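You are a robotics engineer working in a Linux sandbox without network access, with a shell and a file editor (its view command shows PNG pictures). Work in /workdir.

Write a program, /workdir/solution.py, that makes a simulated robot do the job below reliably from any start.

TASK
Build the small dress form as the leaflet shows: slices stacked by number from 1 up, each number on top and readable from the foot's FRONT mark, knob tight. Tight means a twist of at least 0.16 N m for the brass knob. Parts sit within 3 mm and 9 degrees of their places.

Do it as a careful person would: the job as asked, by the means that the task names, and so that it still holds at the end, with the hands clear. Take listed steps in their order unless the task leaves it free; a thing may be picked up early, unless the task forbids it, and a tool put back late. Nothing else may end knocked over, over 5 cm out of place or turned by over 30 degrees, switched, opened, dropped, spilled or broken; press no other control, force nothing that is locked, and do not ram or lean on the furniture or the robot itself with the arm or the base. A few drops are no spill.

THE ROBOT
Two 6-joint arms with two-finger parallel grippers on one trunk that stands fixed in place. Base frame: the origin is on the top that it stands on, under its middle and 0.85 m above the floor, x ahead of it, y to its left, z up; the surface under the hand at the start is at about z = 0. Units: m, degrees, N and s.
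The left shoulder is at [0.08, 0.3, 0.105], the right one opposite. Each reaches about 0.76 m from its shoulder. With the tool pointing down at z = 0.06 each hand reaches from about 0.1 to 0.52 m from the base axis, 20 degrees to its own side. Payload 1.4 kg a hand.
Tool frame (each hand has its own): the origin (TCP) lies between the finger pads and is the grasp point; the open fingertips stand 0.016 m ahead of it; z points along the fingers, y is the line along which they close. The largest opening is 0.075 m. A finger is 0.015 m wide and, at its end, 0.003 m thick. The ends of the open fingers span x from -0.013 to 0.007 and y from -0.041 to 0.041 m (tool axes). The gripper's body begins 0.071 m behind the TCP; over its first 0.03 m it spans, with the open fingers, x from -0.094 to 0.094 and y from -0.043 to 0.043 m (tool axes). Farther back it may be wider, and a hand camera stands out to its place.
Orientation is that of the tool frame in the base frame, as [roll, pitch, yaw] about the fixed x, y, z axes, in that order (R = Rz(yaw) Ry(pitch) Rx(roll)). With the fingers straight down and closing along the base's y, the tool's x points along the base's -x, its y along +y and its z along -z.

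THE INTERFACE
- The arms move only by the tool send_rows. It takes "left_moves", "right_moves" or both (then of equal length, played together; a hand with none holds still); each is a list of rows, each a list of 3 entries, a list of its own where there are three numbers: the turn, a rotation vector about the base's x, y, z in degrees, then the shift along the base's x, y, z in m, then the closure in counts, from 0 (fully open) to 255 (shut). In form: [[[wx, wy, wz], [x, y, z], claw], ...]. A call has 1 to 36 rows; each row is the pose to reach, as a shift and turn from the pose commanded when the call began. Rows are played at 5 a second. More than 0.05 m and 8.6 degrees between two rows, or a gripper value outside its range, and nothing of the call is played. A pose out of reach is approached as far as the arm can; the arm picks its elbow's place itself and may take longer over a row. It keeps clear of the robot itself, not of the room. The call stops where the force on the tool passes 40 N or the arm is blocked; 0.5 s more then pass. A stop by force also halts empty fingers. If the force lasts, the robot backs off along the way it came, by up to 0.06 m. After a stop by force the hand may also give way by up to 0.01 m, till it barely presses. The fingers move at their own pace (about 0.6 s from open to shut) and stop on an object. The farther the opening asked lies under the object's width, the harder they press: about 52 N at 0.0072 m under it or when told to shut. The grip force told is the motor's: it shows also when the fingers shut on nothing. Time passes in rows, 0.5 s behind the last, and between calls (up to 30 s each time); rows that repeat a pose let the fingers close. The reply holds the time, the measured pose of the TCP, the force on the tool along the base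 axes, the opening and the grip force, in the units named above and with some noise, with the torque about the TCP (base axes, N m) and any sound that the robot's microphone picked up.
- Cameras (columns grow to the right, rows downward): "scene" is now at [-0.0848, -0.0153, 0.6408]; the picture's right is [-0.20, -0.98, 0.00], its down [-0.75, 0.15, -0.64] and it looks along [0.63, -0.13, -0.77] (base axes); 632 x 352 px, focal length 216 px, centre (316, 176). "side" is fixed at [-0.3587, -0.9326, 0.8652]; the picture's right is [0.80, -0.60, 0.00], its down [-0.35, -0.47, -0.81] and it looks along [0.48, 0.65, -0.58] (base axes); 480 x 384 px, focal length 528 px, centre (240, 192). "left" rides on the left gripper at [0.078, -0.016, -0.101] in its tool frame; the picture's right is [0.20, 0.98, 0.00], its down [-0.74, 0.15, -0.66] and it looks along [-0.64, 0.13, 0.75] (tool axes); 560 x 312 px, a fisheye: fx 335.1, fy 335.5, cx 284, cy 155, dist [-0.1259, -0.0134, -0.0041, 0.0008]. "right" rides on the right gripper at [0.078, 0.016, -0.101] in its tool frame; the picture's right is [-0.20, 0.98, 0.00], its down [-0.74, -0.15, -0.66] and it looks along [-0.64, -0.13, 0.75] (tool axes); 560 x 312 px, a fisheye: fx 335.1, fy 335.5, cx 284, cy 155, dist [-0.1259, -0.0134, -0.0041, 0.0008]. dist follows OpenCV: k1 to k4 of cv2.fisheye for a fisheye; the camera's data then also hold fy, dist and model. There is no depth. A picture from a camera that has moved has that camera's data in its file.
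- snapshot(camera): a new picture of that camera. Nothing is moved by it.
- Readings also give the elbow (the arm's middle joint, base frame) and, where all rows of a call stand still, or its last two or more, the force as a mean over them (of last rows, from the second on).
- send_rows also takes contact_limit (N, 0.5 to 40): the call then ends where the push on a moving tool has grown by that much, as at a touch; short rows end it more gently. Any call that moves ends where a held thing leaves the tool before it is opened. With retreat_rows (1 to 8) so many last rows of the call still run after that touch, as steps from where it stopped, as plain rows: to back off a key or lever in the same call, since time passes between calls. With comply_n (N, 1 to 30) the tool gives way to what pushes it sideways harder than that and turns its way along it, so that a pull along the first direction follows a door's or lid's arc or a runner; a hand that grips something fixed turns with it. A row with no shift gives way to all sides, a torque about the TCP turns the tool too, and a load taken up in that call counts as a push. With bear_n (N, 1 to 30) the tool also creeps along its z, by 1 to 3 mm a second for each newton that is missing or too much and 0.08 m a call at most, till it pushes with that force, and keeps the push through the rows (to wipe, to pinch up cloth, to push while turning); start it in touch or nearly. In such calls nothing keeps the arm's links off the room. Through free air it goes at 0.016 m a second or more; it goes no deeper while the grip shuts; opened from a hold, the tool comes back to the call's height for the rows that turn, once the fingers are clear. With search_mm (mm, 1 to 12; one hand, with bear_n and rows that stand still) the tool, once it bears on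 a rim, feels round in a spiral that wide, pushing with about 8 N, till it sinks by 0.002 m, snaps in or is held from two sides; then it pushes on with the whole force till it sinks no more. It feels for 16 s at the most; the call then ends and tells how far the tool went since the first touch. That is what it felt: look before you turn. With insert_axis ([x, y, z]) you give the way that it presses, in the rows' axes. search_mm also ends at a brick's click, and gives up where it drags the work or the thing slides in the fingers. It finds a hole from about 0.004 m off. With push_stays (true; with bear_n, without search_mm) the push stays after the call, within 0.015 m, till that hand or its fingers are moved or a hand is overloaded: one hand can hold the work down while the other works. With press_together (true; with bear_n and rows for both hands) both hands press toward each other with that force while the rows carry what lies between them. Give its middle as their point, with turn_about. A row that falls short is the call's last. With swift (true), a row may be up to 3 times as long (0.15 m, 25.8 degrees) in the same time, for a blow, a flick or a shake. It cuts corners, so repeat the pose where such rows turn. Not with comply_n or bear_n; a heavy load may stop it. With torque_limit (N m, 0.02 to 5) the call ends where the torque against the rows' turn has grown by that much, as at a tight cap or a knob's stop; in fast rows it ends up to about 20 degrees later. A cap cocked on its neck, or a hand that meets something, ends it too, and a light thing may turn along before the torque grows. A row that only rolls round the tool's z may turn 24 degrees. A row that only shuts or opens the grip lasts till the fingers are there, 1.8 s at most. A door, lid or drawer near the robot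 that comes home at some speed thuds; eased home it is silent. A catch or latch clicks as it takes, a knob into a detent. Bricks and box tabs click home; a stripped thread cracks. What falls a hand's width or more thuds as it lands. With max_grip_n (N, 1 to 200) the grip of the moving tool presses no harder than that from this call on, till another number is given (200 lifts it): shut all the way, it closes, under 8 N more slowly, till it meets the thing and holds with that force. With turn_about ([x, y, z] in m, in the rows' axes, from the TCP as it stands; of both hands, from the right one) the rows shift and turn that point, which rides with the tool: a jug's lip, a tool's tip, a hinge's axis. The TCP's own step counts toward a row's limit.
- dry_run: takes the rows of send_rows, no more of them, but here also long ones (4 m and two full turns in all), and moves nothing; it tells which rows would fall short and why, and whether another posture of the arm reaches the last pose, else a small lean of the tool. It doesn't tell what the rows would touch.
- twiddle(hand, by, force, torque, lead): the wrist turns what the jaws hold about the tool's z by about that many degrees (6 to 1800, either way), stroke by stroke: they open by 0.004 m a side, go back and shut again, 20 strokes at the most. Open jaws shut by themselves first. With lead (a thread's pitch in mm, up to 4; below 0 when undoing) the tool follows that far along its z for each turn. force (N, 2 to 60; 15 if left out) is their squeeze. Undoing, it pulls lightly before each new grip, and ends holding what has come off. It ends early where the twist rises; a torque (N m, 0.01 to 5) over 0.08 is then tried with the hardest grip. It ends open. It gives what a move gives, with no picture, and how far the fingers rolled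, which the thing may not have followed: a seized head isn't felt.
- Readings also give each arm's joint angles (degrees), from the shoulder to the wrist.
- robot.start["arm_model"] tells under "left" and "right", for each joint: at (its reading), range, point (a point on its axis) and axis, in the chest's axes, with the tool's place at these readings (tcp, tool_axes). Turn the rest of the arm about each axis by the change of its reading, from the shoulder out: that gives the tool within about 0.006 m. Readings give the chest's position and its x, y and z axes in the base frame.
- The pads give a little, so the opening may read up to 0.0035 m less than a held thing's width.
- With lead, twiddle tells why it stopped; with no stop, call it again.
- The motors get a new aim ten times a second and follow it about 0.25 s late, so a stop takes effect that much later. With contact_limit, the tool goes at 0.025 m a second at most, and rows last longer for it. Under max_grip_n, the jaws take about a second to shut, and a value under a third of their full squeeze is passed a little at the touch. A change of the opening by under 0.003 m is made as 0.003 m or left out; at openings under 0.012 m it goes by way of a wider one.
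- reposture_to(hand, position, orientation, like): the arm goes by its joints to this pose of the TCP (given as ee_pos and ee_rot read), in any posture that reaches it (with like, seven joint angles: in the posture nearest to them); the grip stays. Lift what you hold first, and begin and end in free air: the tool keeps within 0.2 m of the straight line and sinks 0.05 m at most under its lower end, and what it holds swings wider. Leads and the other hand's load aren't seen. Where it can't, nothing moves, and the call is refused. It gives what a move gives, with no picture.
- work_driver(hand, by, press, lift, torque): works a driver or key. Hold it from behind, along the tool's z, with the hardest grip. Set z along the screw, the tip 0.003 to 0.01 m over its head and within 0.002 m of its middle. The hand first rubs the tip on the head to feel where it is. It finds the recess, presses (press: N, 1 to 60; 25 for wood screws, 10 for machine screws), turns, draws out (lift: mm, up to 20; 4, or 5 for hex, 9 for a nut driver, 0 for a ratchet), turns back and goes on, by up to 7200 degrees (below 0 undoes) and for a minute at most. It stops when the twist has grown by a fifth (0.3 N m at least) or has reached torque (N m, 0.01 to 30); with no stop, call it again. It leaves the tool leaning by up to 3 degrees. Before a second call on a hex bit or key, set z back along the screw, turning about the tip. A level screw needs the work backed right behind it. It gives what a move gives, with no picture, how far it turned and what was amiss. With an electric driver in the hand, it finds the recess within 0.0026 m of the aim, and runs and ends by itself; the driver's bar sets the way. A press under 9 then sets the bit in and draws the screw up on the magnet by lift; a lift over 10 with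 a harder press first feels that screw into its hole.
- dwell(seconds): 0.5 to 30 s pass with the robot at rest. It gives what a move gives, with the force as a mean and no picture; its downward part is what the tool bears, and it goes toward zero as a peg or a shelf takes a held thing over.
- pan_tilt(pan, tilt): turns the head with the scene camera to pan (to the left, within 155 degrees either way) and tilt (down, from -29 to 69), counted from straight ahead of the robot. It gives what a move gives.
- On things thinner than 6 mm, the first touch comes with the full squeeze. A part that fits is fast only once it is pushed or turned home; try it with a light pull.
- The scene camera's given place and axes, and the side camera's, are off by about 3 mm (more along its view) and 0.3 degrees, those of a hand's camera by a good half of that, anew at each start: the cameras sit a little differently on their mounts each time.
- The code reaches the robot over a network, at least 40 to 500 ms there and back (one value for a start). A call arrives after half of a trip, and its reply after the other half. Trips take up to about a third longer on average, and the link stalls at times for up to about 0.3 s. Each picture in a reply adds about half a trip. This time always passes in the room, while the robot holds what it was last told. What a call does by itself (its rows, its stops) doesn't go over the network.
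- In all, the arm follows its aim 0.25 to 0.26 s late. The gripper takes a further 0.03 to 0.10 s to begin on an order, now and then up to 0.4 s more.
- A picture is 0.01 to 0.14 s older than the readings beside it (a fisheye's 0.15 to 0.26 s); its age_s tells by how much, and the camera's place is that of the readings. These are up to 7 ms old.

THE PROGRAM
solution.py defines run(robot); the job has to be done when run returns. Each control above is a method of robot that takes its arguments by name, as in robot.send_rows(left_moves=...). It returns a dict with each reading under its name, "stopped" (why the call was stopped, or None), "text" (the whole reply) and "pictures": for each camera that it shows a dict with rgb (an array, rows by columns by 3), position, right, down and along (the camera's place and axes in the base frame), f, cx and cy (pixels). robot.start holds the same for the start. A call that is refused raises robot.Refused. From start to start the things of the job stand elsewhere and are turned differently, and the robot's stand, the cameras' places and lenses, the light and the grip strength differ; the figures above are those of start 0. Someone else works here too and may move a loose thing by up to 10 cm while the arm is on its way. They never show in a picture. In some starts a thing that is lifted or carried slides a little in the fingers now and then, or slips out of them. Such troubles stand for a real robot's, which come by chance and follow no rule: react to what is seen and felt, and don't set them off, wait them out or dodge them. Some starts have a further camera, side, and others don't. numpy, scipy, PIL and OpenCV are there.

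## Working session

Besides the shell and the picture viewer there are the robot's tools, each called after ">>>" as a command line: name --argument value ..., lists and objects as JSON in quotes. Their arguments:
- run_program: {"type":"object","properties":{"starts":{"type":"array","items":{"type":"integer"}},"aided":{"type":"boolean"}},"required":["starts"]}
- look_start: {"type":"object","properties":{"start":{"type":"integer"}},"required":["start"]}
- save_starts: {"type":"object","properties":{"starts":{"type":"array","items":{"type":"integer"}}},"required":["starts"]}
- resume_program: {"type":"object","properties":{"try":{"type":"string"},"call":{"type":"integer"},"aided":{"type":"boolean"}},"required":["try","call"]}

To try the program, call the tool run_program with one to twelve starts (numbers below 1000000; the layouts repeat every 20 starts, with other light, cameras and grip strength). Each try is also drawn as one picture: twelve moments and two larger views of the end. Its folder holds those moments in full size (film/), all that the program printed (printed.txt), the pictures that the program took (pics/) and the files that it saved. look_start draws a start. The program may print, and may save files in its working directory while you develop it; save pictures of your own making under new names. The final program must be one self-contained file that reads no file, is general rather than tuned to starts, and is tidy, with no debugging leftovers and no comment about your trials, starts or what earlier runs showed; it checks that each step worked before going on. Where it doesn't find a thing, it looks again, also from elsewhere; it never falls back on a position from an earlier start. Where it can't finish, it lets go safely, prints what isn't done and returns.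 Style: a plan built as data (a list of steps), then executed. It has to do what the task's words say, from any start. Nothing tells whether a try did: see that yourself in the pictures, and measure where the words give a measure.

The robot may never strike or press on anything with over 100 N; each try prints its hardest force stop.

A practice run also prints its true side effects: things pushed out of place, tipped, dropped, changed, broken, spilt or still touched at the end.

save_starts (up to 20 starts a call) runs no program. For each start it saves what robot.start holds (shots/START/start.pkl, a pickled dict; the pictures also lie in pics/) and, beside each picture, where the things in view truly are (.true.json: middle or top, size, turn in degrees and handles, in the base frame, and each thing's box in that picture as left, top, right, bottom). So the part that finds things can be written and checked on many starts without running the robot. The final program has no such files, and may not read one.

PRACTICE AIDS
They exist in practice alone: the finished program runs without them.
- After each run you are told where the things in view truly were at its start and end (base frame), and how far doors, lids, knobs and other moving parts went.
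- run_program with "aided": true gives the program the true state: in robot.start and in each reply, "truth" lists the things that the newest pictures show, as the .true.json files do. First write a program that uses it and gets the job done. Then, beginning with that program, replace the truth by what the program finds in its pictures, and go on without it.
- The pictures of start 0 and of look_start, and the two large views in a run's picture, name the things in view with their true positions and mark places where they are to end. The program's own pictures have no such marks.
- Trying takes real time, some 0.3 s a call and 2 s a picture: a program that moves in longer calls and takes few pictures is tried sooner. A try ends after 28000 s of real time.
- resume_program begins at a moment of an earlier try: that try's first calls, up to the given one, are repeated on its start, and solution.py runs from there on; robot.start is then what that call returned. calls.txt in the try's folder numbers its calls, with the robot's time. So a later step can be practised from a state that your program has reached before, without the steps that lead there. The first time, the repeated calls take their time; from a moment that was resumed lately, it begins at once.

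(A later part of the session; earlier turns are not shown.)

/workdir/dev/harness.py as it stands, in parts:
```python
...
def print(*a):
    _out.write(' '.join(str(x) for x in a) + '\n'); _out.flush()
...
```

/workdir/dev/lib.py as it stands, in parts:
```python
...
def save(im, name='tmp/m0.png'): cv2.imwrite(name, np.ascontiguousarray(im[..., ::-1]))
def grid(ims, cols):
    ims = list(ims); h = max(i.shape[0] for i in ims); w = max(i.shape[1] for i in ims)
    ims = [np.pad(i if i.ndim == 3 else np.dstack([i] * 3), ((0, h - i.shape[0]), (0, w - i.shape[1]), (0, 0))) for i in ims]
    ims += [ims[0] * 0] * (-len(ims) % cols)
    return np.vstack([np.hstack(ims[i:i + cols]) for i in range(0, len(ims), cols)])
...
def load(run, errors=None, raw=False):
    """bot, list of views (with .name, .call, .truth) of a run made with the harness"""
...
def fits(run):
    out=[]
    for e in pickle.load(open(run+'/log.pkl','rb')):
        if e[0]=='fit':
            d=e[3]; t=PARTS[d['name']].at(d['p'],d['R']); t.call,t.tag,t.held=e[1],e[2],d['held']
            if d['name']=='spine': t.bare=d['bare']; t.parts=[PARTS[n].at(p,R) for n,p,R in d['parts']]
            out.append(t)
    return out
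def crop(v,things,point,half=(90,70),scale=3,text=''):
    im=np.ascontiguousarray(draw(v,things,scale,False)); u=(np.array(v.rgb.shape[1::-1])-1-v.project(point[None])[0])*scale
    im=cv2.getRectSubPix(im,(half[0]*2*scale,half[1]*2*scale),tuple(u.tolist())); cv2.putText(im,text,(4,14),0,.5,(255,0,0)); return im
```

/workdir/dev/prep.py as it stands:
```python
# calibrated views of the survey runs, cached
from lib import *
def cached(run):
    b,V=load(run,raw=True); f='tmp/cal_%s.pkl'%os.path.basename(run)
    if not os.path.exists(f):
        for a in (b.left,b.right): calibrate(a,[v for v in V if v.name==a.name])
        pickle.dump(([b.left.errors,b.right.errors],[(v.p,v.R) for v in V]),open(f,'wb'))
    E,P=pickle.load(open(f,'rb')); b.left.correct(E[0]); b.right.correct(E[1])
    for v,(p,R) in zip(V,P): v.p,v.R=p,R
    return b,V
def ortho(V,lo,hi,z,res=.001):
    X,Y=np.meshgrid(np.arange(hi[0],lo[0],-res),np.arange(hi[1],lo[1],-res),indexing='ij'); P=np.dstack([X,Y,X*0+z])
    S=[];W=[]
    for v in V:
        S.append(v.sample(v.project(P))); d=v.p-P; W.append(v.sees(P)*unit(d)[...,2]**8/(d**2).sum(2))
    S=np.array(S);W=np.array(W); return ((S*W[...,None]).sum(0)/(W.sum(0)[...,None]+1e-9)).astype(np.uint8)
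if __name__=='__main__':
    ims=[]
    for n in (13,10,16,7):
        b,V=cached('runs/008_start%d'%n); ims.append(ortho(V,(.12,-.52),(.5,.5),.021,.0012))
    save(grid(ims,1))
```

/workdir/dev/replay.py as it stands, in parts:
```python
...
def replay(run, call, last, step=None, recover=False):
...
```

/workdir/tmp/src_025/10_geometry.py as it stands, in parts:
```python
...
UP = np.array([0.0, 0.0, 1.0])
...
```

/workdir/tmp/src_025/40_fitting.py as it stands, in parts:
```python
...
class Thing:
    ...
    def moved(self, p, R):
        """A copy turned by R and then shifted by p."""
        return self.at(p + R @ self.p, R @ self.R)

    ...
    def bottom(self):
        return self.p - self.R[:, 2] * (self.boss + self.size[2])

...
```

```bash
cd /workdir; cat > dev/w8.py <<'E'
from lib import *
for run in sys.argv[1:]:
    last=None
    for e in pickle.load(open('runs/%s/log.pkl'%run,'rb')):
        if e[0]=='call' and 'truth' in e[3]:
            T={t['name']:t for t in e[3]['truth']}
            if 'square spine' in T and 'dress form foot' in T:
                s,f=T['square spine'],T['dress form foot']; k=(np.array(s['centre']+f['centre']),s['tilt'],f['yaw'])
                if last is None or np.abs(k[0]-last[0]).max()>.007 or abs(k[2]-last[2])>2 : print(run,e[1],s['centre'],s['tilt'],f['centre'],f['yaw'],f['tilt'],e[3].get('heard','')); last=k
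E
SRC=tmp/src_025 python dev/w8.py 025_start137 | head -24; sed -n '1,30p' runs/025_start137/out.txt | cut -c1-220; grep "miss" runs/025_start137/out.txt | cut -c1-120
```

```text
025_start137 1 [0.39, -0.427, 0.142] 0 [0.279, -0.033, 0.018] -86.0 0 
025_start137 125 [0.391, -0.429, 0.171] 1 [0.279, -0.033, 0.018] -86.0 0 
025_start137 126 [0.393, -0.43, 0.222] 1 [0.279, -0.033, 0.018] -86.0 0 
025_start137 127 [0.283, -0.041, 0.219] 1 [0.279, -0.033, 0.018] -86.0 0 
025_start137 128 [0.28, -0.04, 0.191] 1 [0.279, -0.033, 0.018] -86.0 0 
025_start137 134 [0.278, -0.032, 0.194] 1 [0.279, -0.033, 0.018] -86.0 0 
025_start137 141 [0.258, -0.017, 0.187] 11 [0.279, -0.033, 0.018] -86.0 0 
025_start137 142 [0.256, -0.018, 0.178] 11 [0.279, -0.033, 0.018] -86.0 0 
025_start137 143 [0.248, -0.013, 0.174] 10 [0.279, -0.033, 0.018] -86.0 0 
025_start137 144 [0.271, -0.032, 0.17] 1 [0.279, -0.033, 0.018] -86.0 0 
025_start137 146 [0.277, -0.031, 0.195] 0 [0.279, -0.033, 0.018] -86.0 0 
025_start137 153 [0.257, -0.018, 0.187] 11 [0.279, -0.033, 0.018] -86.0 0 
025_start137 154 [0.257, -0.018, 0.179] 11 [0.279, -0.033, 0.018] -86.0 0 
025_start137 155 [0.249, -0.014, 0.174] 11 [0.279, -0.033, 0.018] -86.0 0 
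025_start137 156 [0.271, -0.033, 0.174] 1 [0.279, -0.033, 0.018] -86.0 0 
025_start137 158 [0.278, -0.032, 0.196] 0 [0.279, -0.033, 0.018] -86.0 0 
025_start137 164 [0.278, -0.033, 0.215] 1 [0.279, -0.033, 0.018] -86.0 0 
025_start137 169 [0.279, -0.033, 0.226] 1 [0.279, -0.033, 0.018] -86.0 0 
025_start137 175 [0.255, -0.017, 0.218] 11 [0.279, -0.033, 0.018] -86.0 0 
025_start137 176 [0.255, -0.017, 0.208] 11 [0.279, -0.033, 0.018] -86.0 0 
025_start137 177 [0.247, -0.012, 0.206] 10 [0.279, -0.033, 0.018] -86.0 0 
025_start137 178 [0.274, -0.034, 0.205] 1 [0.279, -0.033, 0.018] -86.0 0 
025_start137 179 [0.278, -0.036, 0.186] 1 [0.279, -0.033, 0.018] -86.0 0 
025_start137 181 [0.356, 0.12, 0.028] 89 [0.279, -0.033, 0.018] -86.0 0 
STEP 0 ('survey', 'right') 0.0
#58 found {'slice 2': 0.99, 'cap': 0.98, 'hem': 0.93, 'neck': 0.93, 'column': 0.89, 'slice 5': 0.88, 'slice 9': 0.85, 'knob': 0.82, 'slice 11': 0.82, 'foot': 0.7, 'slice 13': 0.59}
#58 survey right [  0.02   0.63  -0.43  -6.88   2.34   0.56   2.49  -0.43  -1.16  -0.21  -0.01   0.03 -28.88   6.02   2.69   0.1   -1.1 ] shift [ 0.    0.   -0.33] foot [281.66 -30.97  36.33] -85.3627398550543 0.703125
== checkpoint 58
STEP 1 ('survey', 'left') 99.4
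#116 found {'slice 4': 0.98, 'slice 12': 0.97, 'slice 8': 0.97, 'slice 13': 0.96, 'slice 1': 0.96, 'slice 6': 0.95, 'slice 10': 0.94, 'slice 3': 0.93, 'slice 7': 0.93, 'foot': 0.8}
#116 survey left [ 0.    0.82 -0.18 -2.04 -0.06 -1.17 -1.69  2.33 -0.4  -0.12  0.13 -0.07 -4.46  0.94  0.92  0.1  -1.1 ] shift [ 2.97  1.51 -0.93] foot [278.68 -32.48  36.93] -85.58216267971417 0.7987927565392354
== checkpoint 116
STEP 2 ('plant',) 213.3
#120 relook foot 0.82 [282.59 -30.5   34.58] -85.2 by [ 0.93  0.46 -1.42]
#122 sight 0.95 [ 4.96 -2.56 -0.  ]
#124 grip spine 0.0115 [-138.79    0.98  -61.28]
#128    trim [-0.43 -0.05  3.72]
#133 watch ['0.95 0.67', '0.94 0.74'] end [ 3.86 -4.1  -5.77] turn [0.91 0.26 0.  ]
#134    trim [ 0.81  1.01 -0.77]
#139 watch ['0.98 0.62', '0.94 0.73'] end [-0.27 -0.79 -3.88] turn [-0.26  0.1   0.  ]
#142    dip [-3.36  0.43 -0.83]
#143    slid [ 2.15 11.72 -6.01]
#144 insert [0 0 0] [ -0.65   9.35 -12.57]
#145    depth 12.5
#151 watch ['1.00 0.60', '0.98 0.70'] end [-0.49  0.95 -1.43] turn [-0.02  0.04  0.  ]
#154    dip [-2.86 -0.25 -1.4 ]
#155    slid [ 1.59 10.12 -6.77]
#156 insert [ 0  0 -1] [  0.17   9.93 -10.05]
#157    depth 14.2
#163 watch ['1.00 0.67', '0.98 0.76'] end [ -0.15  -0.93 -15.53] turn [ 0.02 -0.21 -0.  ]
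#168 watch ['1.00 0.65', '1.00 0.64'] end [ -1.66  -0.4  -10.53] turn [-0.07  0.27 -0.  ]
#173 watch ['1.00 0.59', '0.98 0.62'] end [ 2.87  0.75 -4.2 ] turn [ 0.08 -0.16  0.  ]
#176    dip [-6.11 -1.46 -3.36]
#177    slid [-0.09 10.32 -6.8 ]
#235 miss [-7.28  1.43  0.  ] top [-8.58  1.45] 0.97 0.58 0.40 [ 2.14 -0.97  0.55]
#240 miss [-6.55 -0.72  0.  ] top [-15.71   0.4 ] 1.00 0.79 0.36 [ 2.48 -0.19  0.81]
#244 miss [-2.97  2.34  0.  ] top [-20.41   1.48] 0.97 0.70 0.58 [ 2.67 -0.51  0.39]
#293 miss [-6.98 -1.71  0.  ] top [-8.04 -2.21] 0.90 0.63 0.38 [ 2.03 -0.46  1.49]
#298 miss [ 0.07 -6.29  0.  ] top [-9.21 -8.61] 0.86 0.51 0.36 [ 2.15 -0.95  1.85]
#302 miss [-1.76  6.52  0.  ] top [-11.69  -3.25] 0.93 0.50 0.67 [ 2.21 -0.21  1.29]
#352 miss [-4.36 -6.33  0.  ] top [-4.78 -6.04] 0.95 0.55 0.42 [2.3  0.03 1.01]
#357 miss [ 2.31 -7.58  0.  ] top [ -2.76 -13.74] 0.95 0.56 0.43 [ 2.33 -0.22  0.77]
#362 miss [-1.2   0.61  0.  ] top [ -3.53 -14.55] 0.98 0.46 0.33 [2.73 1.36 0.52]
#444 miss [-3.22 -5.65  0.  ] top [-1.99 -6.25] 0.87 0.55 0.34 [2.74 0.82 2.28]
#449 miss [ 3.14 -8.08  0.  ] top [  1.11 -13.81] 0.79 0.53 0.38 [ 2.38 -0.27  2.45]
#455 miss [ 2.99 -6.18  0.  ] top [  4.18 -20.94] 0.97 0.49 0.35 [2.41 1.66 1.83]
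#504 miss [-4.   -6.09  0.  ] top [-4.   -5.76] 0.93 0.57 0.45 [ 2.34 -0.09  0.92]
#508 miss [ 0.07 -2.62  0.  ] top [-4.16 -8.15] 0.97 0.44 0.30 [ 2.33 -0.9   0.77]
#514 miss [ 2.45 -7.14  0.  ] top [ -1.51 -15.84] 0.90 0.53 0.26 [ 2.13 -0.51  0.69]
#562 miss [-5.19 12.59  0.  ] top [-5.82 12.04] 0.95 0.56 0.39 [ 2.35 -1.    0.7 ]
#566 miss [1.93 6.58 0.  ] top [-5.72 19.31] 0.92 0.49 0.29 [ 2.03 -1.29  1.26]
#571 miss [-0.13 -4.2   0.  ] top [-5.79 16.62] 0.90 0.55 0.19 [2.49 0.47 1.09]
#617 miss [-5.41 -3.01  0.  ] top [-6.22 -3.27] 0.85 0.54 0.47 [ 1.99 -0.21  1.56]
#622 miss [ 0.48 -6.34  0.  ] top [ -5.94 -10.79] 1.00 0.40 0.35 [ 2.39 -0.86  1.42]
#626 miss [1.41 0.24 0.  ] top [ -4.58 -11.46] 0.88 0.41 0.23 [ 2.72 -0.73  0.49]
#673 miss [-5.52  2.08  0.  ] top [-5.75  2.02] 0.93 0.67 0.24 [ 2.19 -0.99  0.82]
#678 miss [-0.06 -7.47  0.  ] top [-7.5 -5.2] 0.95 0.50 0.34 [ 2.08 -0.97  1.13]
#682 miss [-2.47 -3.07  0.  ] top [-11.42  -9.02] 0.97 0.50 0.40 [ 1.98 -1.16  1.3 ]
#729 miss [-5.97 -5.87  0.  ] top [-6.04 -6.45] 0.95 0.62 0.46 [ 2.4 -0.1  1.1]
#734 miss [-2.86 -4.31  0.  ] top [ -9.78 -11.4 ] 1.00 0.49 0.39 [ 2.31 -0.18  1.25]
#738 miss [-0.57  1.23  0.  ] top [-11.49 -11.  ] 0.95 0.42 0.71 [2.3  0.07 0.78]
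#787 miss [-7.1   6.75  0.  ] top [-6.22  6.12] 0.95 0.66 0.31 [2.75 1.04 0.72]
#791 miss [-0.4  -5.66  0.  ] top [-7.78  0.56] 0.93 0.49 0.36 [ 2.27 -0.34  1.1 ]
#795 miss [-1.22 -6.06  0.  ] top [-9.56 -6.08] 0.93 0.51 0.35 [2.54 0.27 1.1 ]
#841 miss [-0.63 -9.25  0.  ] top [ -1.2  -10.07] 0.95 0.51 0.48 [3.01 0.32 3.48]
#846 miss [-2.68 -3.78  0.  ] top [ -4.31 -14.62] 0.97 0.54 0.40 [2.83 0.44 1.58]
#850 miss [ 0.65 -0.49  0.  ] top [ -5.34 -16.61] 0.96 0.46 0.66 [2.92 0.8  2.83]
```

```bash
cd /workdir; cat > dev/w9.py <<'E'
from lib import *
ims=[]
for run,n in [(a.split(':')[0],int(a.split(':')[1])) for a in sys.argv[1:]]:
    b,V=load('runs/'+run); F=[t for t in fits('runs/'+run) if t.tag=='watch'][:n]
    for t in F:
        for v in [v for v in V if v.call<=t.call][-2:]: ims.append(crop(v,[t],t.bottom(),(65,60),3,'%s #%d'%(run[-3:],v.call)))
save(grid(ims,4))
E
SRC=tmp/src_025 python dev/w9.py 025_start137:4 025_start120:1 025_start131:1; grep -h "watch\|insert\|depth" runs/025_start1{2?,3[14568]}/out.txt | cut -c1-100
```

```text
#133 watch ['0.96 0.82', '0.84 0.89'] end [-1.42 -4.3   1.05] turn [-0.24 -0.66 -0.  ]
#139 insert [0 0 0] [ 7.89 -2.21  1.86]
#145 watch ['0.94 0.84', '0.82 0.85'] end [ 0.12 -0.24 -0.06] turn [-0.03 -0.41 -0.  ]
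#151 insert [ 0  0 -1] [ 6.39 -1.48  1.21]
#158 watch ['0.87 0.81', '0.83 0.96'] end [0.55 0.49 0.98] turn [-0.06 -0.13 -0.  ]
#164 insert [-2 -2  0] [ 0.2   1.61 -6.83]
#165    depth 22.5
#134 watch ['0.96 0.81', '0.98 0.84'] end [ 0.56 -2.33  0.02] turn [0.48 0.3  0.  ]
#139 insert [0 0 0] [ 2.98 -1.07  1.57]
#146 watch ['0.96 0.78', '0.96 0.74'] end [ 0.83 -0.94 -0.04] turn [-0.47 -0.04  0.  ]
#151 insert [ 0  0 -1] [ 3.09 -1.69  1.21]
#157 watch ['0.96 0.81', '0.98 0.78'] end [ 0.85 -1.76  0.09] turn [-0.92 -0.13  0.  ]
#162 insert [-2 -2  0] [-0.8  -0.88 -8.8 ]
#163    depth 25.7
#134 watch ['0.98 0.86', '0.98 0.85'] end [-0.79 -2.01  1.4 ] turn [ 0.26 -0.09  0.  ]
#139 insert [0 0 0] [ 0.79  1.77 -7.86]
#140    depth 24.4
#133 watch ['1.00 0.87', '0.96 0.80'] end [ 0.26 -6.82 -4.49] turn [-0.6  -0.07 -0.  ]
#140 watch ['0.96 0.86', '0.96 0.83'] end [0.38 0.1  0.33] turn [ 0.23 -0.14  0.  ]
#146 insert [0 0 0] [ 0.78  0.62 -6.28]
#147    depth 23.5
#133 watch ['0.95 0.86', '0.96 0.88'] end [ 1.39 -3.57  1.82] turn [ 0.23 -0.21 -0.  ]
#138 insert [0 0 0] [-0.27 -0.09 -8.64]
#139    depth 25.5
#135 watch ['0.93 0.82', '0.91 0.81'] end [ 1.36 -6.02 -2.21] turn [-0.23 -0.05 -0.  ]
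#141 watch ['0.86 0.84', '0.85 0.86'] end [ 2.64  0.64 -4.74] turn [ 0.13  0.14 -0.  ]
#146 watch ['0.90 0.87', '0.96 0.86'] end [-2.97 -0.01 -7.58] turn [-0.09  0.18  0.  ]
#152 insert [0 0 0] [-1.01 -0.44 -9.01]
#153    depth 25.8
#134 watch ['1.00 0.85', '0.96 0.88'] end [ 1.03 -5.19 -2.17] turn [-0.67 -0.47  0.  ]
#140 watch ['0.94 0.86', '0.98 0.90'] end [-0.15  0.63  0.13] turn [-0.03 -0.12  0.  ]
#147 insert [0 0 0] [-0.27 -0.12 -8.52]
#148    depth 26.9
#134 watch ['0.98 0.84', '0.95 0.83'] end [-1.04 -4.08 -1.6 ] turn [-0.57  0.19 -0.  ]
#139 insert [0 0 0] [-0.07 -0.33 -8.26]
#140    depth 25.5
#135 watch ['0.95 0.83', '0.96 0.91'] end [ 1.54 -5.9  -0.77] turn [-0.34  0.15  0.  ]
#141 watch ['0.96 0.80', '0.94 0.84'] end [0.18 0.24 0.36] turn [-0.06 -0.08 -0.  ]
#146 insert [0 0 0] [ 2.   -1.62  1.16]
#153 watch ['0.96 0.86', '0.96 0.83'] end [ 0.21 -0.81  0.97] turn [-0.76 -0.19 -0.  ]
#159 insert [ 0  0 -1] [ 3.98 -2.37  1.68]
#166 watch ['0.95 0.84', '0.96 0.86'] end [ 0.73 -2.33  0.64] turn [-1.15 -0.37 -0.  ]
#172 insert [-2 -2  0] [-0.18 -0.1  -7.32]
#173    depth 24.3
#132 watch ['0.98 0.82', '0.95 0.81'] end [-0.56 -5.75 -1.78] turn [-0.03 -0.06 -0.  ]
#139 watch ['0.94 0.81', '0.95 0.81'] end [0.01 0.08 0.55] turn [ 0.03 -0.21 -0.  ]
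#146 insert [0 0 0] [-0.37  0.38 -8.91]
#147    depth 26.5
#133 watch ['0.98 0.84', '0.98 0.90'] end [-0.36 -3.52 -0.39] turn [-0.26  0.11 -0.  ]
#140 insert [0 0 0] [ 0.66  1.37 -7.26]
#141    depth 26.3
```

View /workdir/tmp/m0.png

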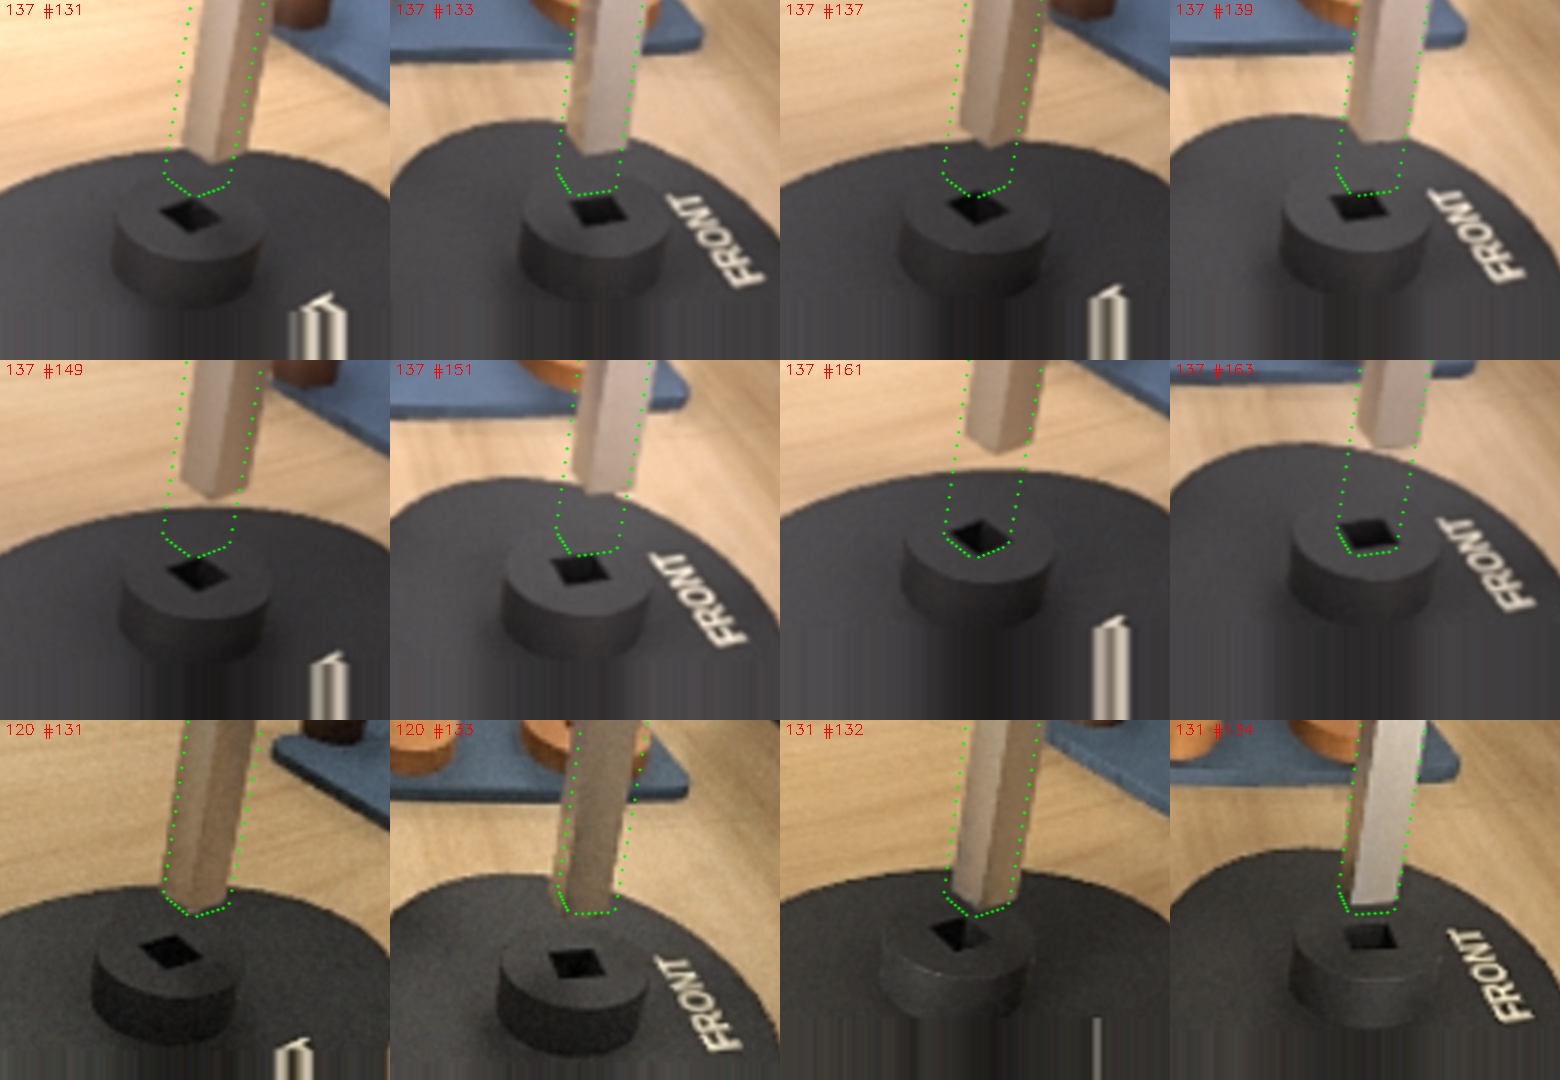

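```bash
cd /workdir; cat > dev/x1.py <<'E'
from replay import *
import lib
bot,B,go=replay('025_start137',116,139)
ims=[]; _loc=lib.locate
def loc(thing,view,spread,*a,**k):
    r=_loc(thing,view,spread,*a,**k)
    if thing.name=='spine' and thing.bare>.25:
        print('prior',thing.bottom()*1e3,'fit',r.bottom()*1e3,r.support)
        ims.append(crop(view,[thing],thing.bottom(),(65,120),3,'prior')); ims.append(crop(view,[r],thing.bottom(),(65,120),3,'fit %.2f'%r.support))
        for up in range(-12,13,3):
            g=_loc(thing.moved(up*1e-3*UP,np.eye(3)),view,spread,ups=[0]); print('  ',up,(g.bottom()-thing.bottom())*1e3,'%.2f'%g.support)
    return r
lib.locate=loc
go(); save(grid(ims[:4],4))
E
Q=1 SRC=tmp/src_025 python dev/x1.py | head -22
```

```text
prior [281.65 -30.38  50.31] fit [282.63 -35.8   50.32] 0.6704545454545454
   -12 [  6.11   0.82 -12.9 ] 0.51
   -9 [ 2.38 -6.63 -8.5 ] 0.68
   -6 [ 1.51 -5.82 -7.55] 0.70
   -3 [ 2.68  3.93 -5.09] 0.49
   0 [6.18 0.63 0.54] 0.50
   3 [4.28 2.37 2.28] 0.48
   6 [ 1.67 -6.22  5.66] 0.81
   9 [ 1.25 -5.84  6.02] 0.81
   12 [ 2.94  3.55 10.82] 0.53
prior [281.65 -30.38  50.31] fit [284.87 -32.78  44.43] 0.7391304347826086
   -12 [  3.36  -1.65 -14.88] 0.71
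   -9 [ 2.13 -5.15 -7.95] 0.75
   -6 [ 2.73 -3.61 -6.79] 0.72
   -3 [ 3.22 -2.4  -5.88] 0.74
   0 [ 2.46 -4.45  0.06] 0.71
   3 [ 2.81 -3.6   0.86] 0.70
   6 [ 2.21 -5.42  6.42] 0.87
   9 [ 2.88 -3.72  7.59] 0.87
   12 [ 3.65 -1.67  9.06] 0.87
prior [282.08 -28.7   49.56] fit [280.24 -30.66  48.02] 0.6222222222222222
   -12 [ -1.61  -2.14 -12.4 ] 0.67
```

View /workdir/tmp/m0.png

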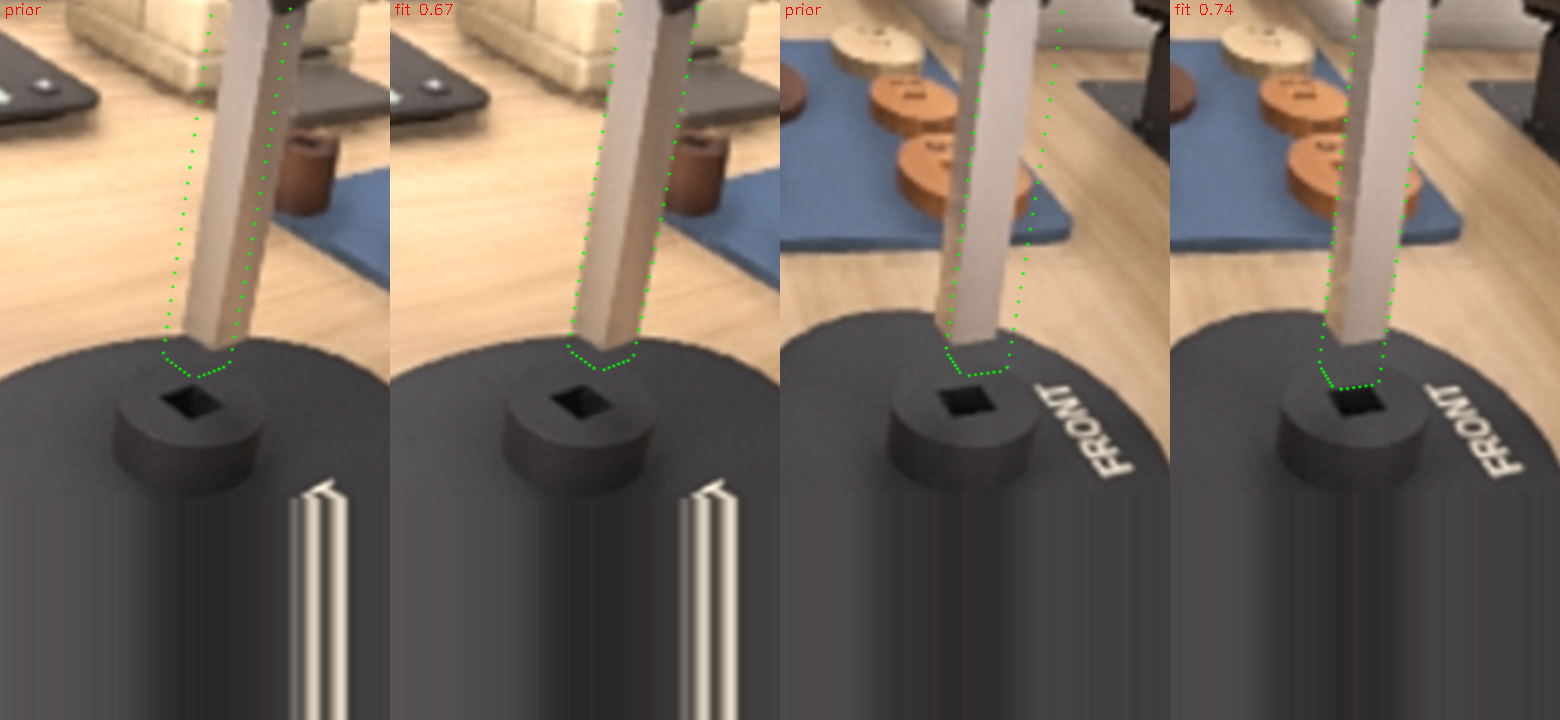

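```bash
cd /workdir; sed -n '/^STEP 19/,/TROUBLE/p' runs/025_start122/out.txt | head -40 | cut -c1-150 | tail -19; for s in 120 125 135; do echo == $s; sed -n '/^STEP 21/,$p' runs/025_start$s/out.txt | grep -v "trim\|^#[0-9]* spine" | cut -c1-150 | head -22 | tail -14; done; grep -h "seat " runs/025*/out.txt | awk '{print int($3+100.5)-100}' | sort -n | uniq -c | tr '\n' ';'
```

```text
#1018    lower -6.0 behind -1.8 [-0.4   1.08]
#1019    lower -12.0 behind -2.4 [-0.22  0.7 ]
#1020    lower -40.0 behind 23.7 [-1.22  2.87]
#1020    seat 13.7
TROUBLE #1020 the neck stuck on the spine
STEP 19 ('stack', 'neck') 2925.1
#1035 relook neck 0.97 [154.33  32.85  41.49] -93.5 by [ 2.26 -1.11  0.3 ]
#1038    trim [ 1.42 -0.67 -0.3 ]
#1039 at neck [-0.44  0.11  0.5 ]
#1040 grip neck 0.0249 [-3.54 -0.08  5.6 ]
#1043 gauge neck 0.97 [0.13 0.   1.17]
#1047 miss [-1.56  4.22  0.  ] top [-1.3   4.29] 1.00 0.91 0.76 [0.5  1.48 0.64]
#1047 spine
#1048    trim [-0.35  0.01  2.43]
#1049    trim [-0.02  0.45  1.85]
#1053 miss [-0.18 -0.31  0.  ] top [-0.9  3.7] 0.78 0.94 0.93 [ 0.57  1.98 -0.73]
#1053 spine
#1054    lower 6.0 behind -5.0 [ 1.05 -1.84]
#1055    lower 0.0 behind -0.5 [0.3  0.36]
== 120
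== checkpoint 1108
STEP 22 ('screw',) 3322.8
#1110 steady [-0.69  2.71  5.94  8.94  6.82  3.65  0.3 ]
#1114    pressed [-5.29  4.65 -2.58] [-0.5, 0.4, 7.1]
#1120    stroke to -79.7 [0.03, -0.09, 0.06] [-0.5, -2.2, -0.2]
   truth  dress form foot [0.285, -0.02, 0.018] -90.0 0
   truth  square spine [0.287, -0.019, 0.142] -1.0 1
#1126    stroke to -79.7 [0.03, -0.11, 0.07] [-0.1, -2.4, 0.0]
#1132    stroke to -79.3 [0.0, 0.06, 0.1] [-0.1, -2.2, -0.1]
#1138    stroke to -79.3 [0.03, -0.05, 0.14] [0.2, -2.6, 0.0]
   truth  dress form foot [0.285, -0.02, 0.018] -90.0 0
   truth  square spine [0.287, -0.02, 0.142] -2.0 1
#1145    stroke to -79.5 [0.0, -0.06, 0.11] [-0.1, -3.5, 0.5]
#1152    stroke to -79.6 [0.03, -0.11, 0.08] [-0.1, -4.1, 0.0]
== 125
TROUBLE #1093 the right hand cannot reach
== checkpoint 1094
STEP 21 ('set_knob',) 3065.9
#1098 carry knob left merit 6.3 heading -60 lean 42 roll 0 to yaw 0
Traceback (most recent call last):
  File "solution.py", line 1689, in run
    try: f(robot)
         ~^^^^^^^
  File "solution.py", line 1773, in run
    b = Bot(robot); steps(b, Builder(b), 0)
                    ~~~~~^^^^^^^^^^^^^^^^^^
  File "solution.py", line 1719, in steps
    getattr(B, step[0])(*step[1:]); break
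    ~~~~~~~~~~~~~~~~~~~^^^^^^^^^^^
== 135
TROUBLE #1186 the right hand cannot reach
== checkpoint 1187
STEP 21 ('set_knob',) 3703.4
#1191 carry knob right merit 5.8 heading 60 lean 42 roll 0 to yaw 0
Traceback (most recent call last):
  File "solution.py", line 1689, in run
    try: f(robot)
         ~^^^^^^^
  File "solution.py", line 1773, in run
    b = Bot(robot); steps(b, Builder(b), 0)
                    ~~~~~^^^^^^^^^^^^^^^^^^
  File "solution.py", line 1719, in steps
    getattr(B, step[0])(*step[1:]); break
    ~~~~~~~~~~~~~~~~~~~^^^^^^^^^^^
```

```bash
cd /workdir; sed -n '/^STEP 22/,/^STEP 23/p' runs/025_start134/out.txt | cut -c1-150 | (head -24; echo ...; tail -22); cat dev/fake.py
```

```text
STEP 22 ('screw',) 3462.2
#1167 steady [-0.74  2.69  5.96  9.    6.9   3.7   0.31]
#1171    pressed [-0.18  3.   -0.22] [-2.0, 0.8, 10.2]
#1176    stroke to -79.2 [0.01, -0.07, 0.08] [0.0, -1.8, -1.3]
   truth  dress form foot [0.285, -0.02, 0.018] -90.0 0
   truth  square spine [0.286, -0.018, 0.142] -1.0 1
#1180    trim [-0.56  1.01  0.95]
#1183    stroke to -79.3 [0.02, 0.01, 0.1] [0.3, -2.8, 0.0]
#1188    stroke to -79.6 [0.01, -0.01, 0.11] [0.5, -2.6, -1.8]
#1191    trim [1.09 0.38 0.85]
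#1192    trim [-0.16 -0.59 -1.72]
#1195    stroke to -79.8 [0.1, -0.13, 0.11] [0.8, -3.2, -1.8]
   truth  dress form foot [0.285, -0.02, 0.018] -90.0 0
   truth  square spine [0.285, -0.018, 0.142] -2.0 1
#1201    stroke to -79.6 [0.05, -0.02, 0.05] [-0.1, -3.7, -3.5]
#1204    trim [ 0.11 -0.09  1.79]
#1207    stroke to -79.4 [0.01, 0.04, 0.08] [-0.1, -0.9, -1.7]
#1212    stroke to -79.5 [0.0, 0.0, 0.1] [0.0, -2.7, -2.0]
   truth  dress form foot [0.285, -0.02, 0.018] -90.0 0
   truth  square spine [0.285, -0.019, 0.142] -2.0 0
#1218    stroke to -79.6 [0.08, -0.12, 0.09] [0.6, -2.8, -3.1]
#1223    stroke to -79.7 [-0.01, -0.01, 0.06] [0.7, -0.9, 0.5]
#1228    stroke to -79.6 [0.05, 0.03, 0.1] [0.6, -1.7, -0.9]
   truth  dress form foot [0.285, -0.02, 0.018] -90.0 0
...
# kinematic dry run of the plan on surveyed layouts
import prep, lib, time, traceback
from prep import *
def things_of(run):
    f='tmp/things_%s.pkl'%run
    b,V=cached('runs/'+run)
    if not os.path.exists(f):
        F=recognise([v for v in V if v.name=='left'],*SIDES['left']); F.update(recognise([v for v in V if v.name=='right'],*SIDES['right']))
        pickle.dump({k:(t.p,t.R) for k,t in F.items()},open(f,'wb'))
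    D=pickle.load(open(f,'rb')); T={t.name:t.at(*D[t.name]) for t in [FOOT,KNOB]+STACK if t.name in D}
    tr=V[-1].truth[1]; T['spine']=SPINE.at(np.r_[tr['centre'][:2],.261],yawed(tr['yaw'])); T['block']=Thing('block',[.05]*3).at(np.r_[tr['centre'][:2],.05],np.eye(3))
    if 'column' not in T:
        R=turn(np.radians([0,26,0]))@yawed(25.); T['column']=STACK[0].at(V[-1].truth[2]['centre']+.015*R[:,2],R)
    return b,T
ROWS=[0]; LOW=[1]
def send(self,commands,**k): self.command=commands[-1]; ROWS[0]+=len(commands)+4; return True
def grip(self,width,rows=3,**k):
    ROWS[0]+=7; self._w=width if width else self._want-.001; return self._w
def ffit(thing,views,spread,reaches=()):
    t=thing.changed(np.zeros(6)); t.support=.9; return t
_g=Bench.grip
def bgrip(self,arm,name): arm._want=self.things[name].size[1]; _g(self,arm,name)
def flower(s,pose,levels,lag):
    l=0 if levels[0]==-.004 else levels[-1]+(.01 if lag>.01 else .002); s.move(*pose(l)); return l
_pinch=Builder.pinch; N=[0]
def pinch(s): s.hand._want=.029; _pinch(s); N[0]+=1
_follow=Arm.follow
def follow(s,aims,settle=False,**k):
    if k and N[0]>=30: N[0]=0; _follow(s,aims[:5]); raise Trouble('x')
    _follow(s,aims,settle)
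_sight=Builder.sight; K=[0]
def sight(s,parts):
    K[0]+=1; return _sight(s,parts)+(np.array([.003,.003,0]) if K[0]%3==2 else 0)
def patch():
    Arm.send=send; Arm.grip=grip; Arm.joints=lambda s:s.aim; Arm.width=lambda s:getattr(s,'_w',.075); Arm.look=lambda s:copy.copy(s.eye); Bench.grip=bgrip; Builder.pinch=pinch; Arm.follow=follow; Builder.sight=sight
    _w=Arm.wring; Arm.wring=lambda s,t:(_w(s,t),-.3)[1]
    lib.fit=ffit; lib.locate=lambda t,v,s,*a,**k:ffit(t,v,s); Arm.lower=flower; Arm.look=lambda s:(lambda v:(setattr(v,'p',s.camera(s.aim,s.errors)[0]),v)[1])(copy.copy(s.eye)); lib.readable=lambda t,v:t
    lib.note=lambda *a,**k: print('   ',*a) if a[0] in SHOW else None
SHOW=('stuck','lean','steady') if os.environ.get('Q') else ('carry','stuck','lean')
if __name__=='__main__':
    L=[(run,)+things_of(run) for run in sys.argv[1:]]; patch()
    for run,b,T in L:
        B=Builder(b); B.things=T; B.unknown=[]; t=time.time(); ROWS[0]=0; print(run)
        try:
            for step in PLAN[2:]: getattr(B,step[0])(*step[1:])
        except Exception: print(step,traceback.format_exc())
        print('  cpu',time.time()-t,'sim',ROWS[0]/5)
```

```bash
cd /workdir; for s in 120 122 127 134 138; do echo == $s; sed -n '/^STEP 22/,/^STEP 23/p' runs/025_start$s/out.txt | grep -A9 -m1 "!! stop" | grep -v "note\|truth\|STEP\|checkp" | cut -c1-190; done; echo; grep -A42 -m1 "!! stop" runs/026_start102/out.txt | grep -v note | cut -c1-150
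```

```text
== 120
   !! stop 1278 stopped in row 5 (right hand): the torque grew by the amount asked; the commanded pose is now the measured one
#1278    resists at -12.0 [0.03, -0.01, -0.04]
#1280    wring 1.32 at -11.8 [0.06, -0.08, 0.1]
== 122
   !! stop 1318 stopped in row 9 (right hand): the torque grew by the amount asked; the commanded pose is now the measured one
#1318    resists at -21.2 [0.01, -0.01, 0.02]
#1320    wring 0.14 at -21.3 [-0.01, 0.0, 0.1]
#1321    wring 0.01 at -21.5 [-0.03, 0.03, 0.12]
#1322    wring 0.25 at -21.7 [-0.02, 0.04, 0.1]
#1323    wring 0.26 at -21.6 [0.0, -0.03, 0.13]
== 127
   !! stop 1835 stopped in row 3 (right hand): the torque grew by the amount asked; the commanded pose is now the measured one
#1835    resists at -4.8 [-0.13, 0.08, 0.0]
#1837    wring 1.32 at -4.8 [0.05, 0.01, 0.05]
== 134
   !! stop 1332 stopped in row 3 (right hand): the torque grew by the amount asked; the commanded pose is now the measured one
#1332    resists at -3.0 [-0.14, 0.05, -0.05]
#1334    wring 2.54 at -2.5 [0.1, -0.01, -0.02]
== 138
   !! stop 1273 stopped in row 4 (right hand): the torque grew by the amount asked; the commanded pose is now the measured one
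#1273    resists at -5.1 [-0.08, 0.03, -0.04]
#1275    wring 2.28 at -4.2 [0.1, 0.0, 0.01]

   !! stop 1448 stopped in row 22 (right hand): the torque grew by the amount asked; the commanded pose is now the measured one
#1448 stopped 27 swing -59.8 [0.0, 0.0, -0.01] [0.4, 0.9, 1.3] 0.0286 58.6
#1449 wring 0.2 twist 0.58 swing -59.5 [0.02, -0.05, 0.05] [-0.7, 0.3, -0.7] 0.0286 58.2
#1450 wring 0.2 twist 0.36 swing -59.1 [0.02, -0.02, 0.1] [0.4, 0.5, -0.5] 0.0286 58.7
#1451 wring 0.2 twist 0.44 swing -58.8 [0.07, -0.08, 0.04] [-0.4, -0.5, -0.6] 0.0286 58.2
   truth  square spine [0.286, -0.02, 0.142] -2.0 1
   truth  dress form foot [0.285, -0.02, 0.018] -90.0 0
#1455    trim [-2.11  0.96  1.18]
   truth  square spine [0.288, -0.02, 0.142] 0.0 1
   truth  dress form foot [0.285, -0.02, 0.018] -90.0 0
#1459 wring 0.15 twist 0.59 swing 0.4 [0.04, -0.04, 0.04] [-1.5, -0.6, 0.2] 0.0283 58.1
#1460 wring 0.15 twist 0.67 swing 0.4 [0.05, -0.12, 0.06] [-0.1, 1.2, 0.5] 0.0283 58.1
#1461 wring 0.15 twist 0.76 swing 0.6 [0.04, -0.11, 0.0] [-1.2, 0.2, -0.7] 0.0283 57.8
#1462 wring 0.15 twist 1.51 swing 0.8 [0.08, -0.15, -0.04] [-0.5, -0.1, 0.3] 0.0283 57.7
   truth  square spine [0.289, -0.02, 0.142] 0.0 2
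   truth  dress form foot [0.285, -0.02, 0.018] -90.0 0
#1464 wring 0.2 twist 0.16 swing 0.8 [0.03, -0.16, -0.04] [-0.6, 0.1, -0.3] 0.0283 58.2
#1465 wring 0.2 twist 0.53 swing 0.9 [0.06, -0.16, -0.09] [-0.5, 1.0, 0.4] 0.0283 58.3
#1466 wring 0.2 twist 0.48 swing 0.9 [0.09, -0.24, -0.02] [-1.1, 0.8, -0.4] 0.0283 58.0
#1467 wring 0.2 twist 0.48 swing 1.1 [0.14, -0.24, -0.08] [-1.6, 0.3, 0.7] 0.0283 58.1
   truth  square spine [0.289, -0.02, 0.142] 0.0 2
   truth  dress form foot [0.285, -0.02, 0.018] -90.0 0
#1469 wring 0.25 twist 1.11 swing 1.0 [0.08, -0.24, -0.05] [-1.6, -0.1, -1.6] 0.0283 58.2
#1470 wring 0.25 twist 0.80 swing 1.0 [0.12, -0.28, -0.05] [-2.6, -0.3, -0.3] 0.0283 58.3
#1471 wring 0.25 twist 1.13 swing 1.0 [0.1, -0.26, -0.11] [0.1, 1.2, 1.6] 0.0283 57.9
#1472 wring 0.25 twist 0.64 swing 1.1 [0.14, -0.25, -0.13] [-0.1, 0.9, 1.0] 0.0283 58.3
   truth  square spine [0.289, -0.02, 0.142] 1.0 2
   truth  dress form foot [0.285, -0.02, 0.018] -90.0 0
#1474 wring 0.3 twist 1.38 swing 1.1 [0.12, -0.26, -0.1] [-1.5, 0.0, 0.7] 0.0283 57.7
#1475 wring 0.3 twist 1.63 swing 1.1 [0.11, -0.27, -0.12] [-0.6, 0.2, 0.2] 0.0283 58.0
#1476 wring 0.3 twist 1.13 swing 1.2 [0.12, -0.32, -0.07] [-1.7, -0.1, 0.0] 0.0283 57.8
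#1477 wring 0.3 twist 1.17 swing 1.2 [0.13, -0.31, -0.06] [-1.7, 0.7, -0.5] 0.0283 58.5
   truth  square spine [0.291, -0.019, 0.142] 1.0 3
   truth  dress form foot [0.285, -0.02, 0.018] -90.0 1
#1479 wring 0.4 twist 0.64 swing 1.1 [0.1, -0.32, -0.04] [-1.3, 0.3, 0.4] 0.0283 57.9
#1480 wring 0.4 twist 0.27 swing 1.0 [0.08, -0.31, -0.06] [-0.5, 0.5, 0.0] 0.0283 58.0
#1481 wring 0.4 twist 0.73 swing 1.0 [0.13, -0.28, -0.06] [-2.4, 0.2, 0.1] 0.0283 58.5
#1482 wring 0.4 twist 0.14 swing 0.9 [0.14, -0.29, -0.01] [-1.1, 0.2, 0.4] 0.0283 58.2
   truth  square spine [0.291, -0.02, 0.142] 0.0 3
   truth  dress form foot [0.285, -0.02, 0.018] -90.0 1
Traceback (most recent call last):
  File "solution.py", line 1689, in run
```

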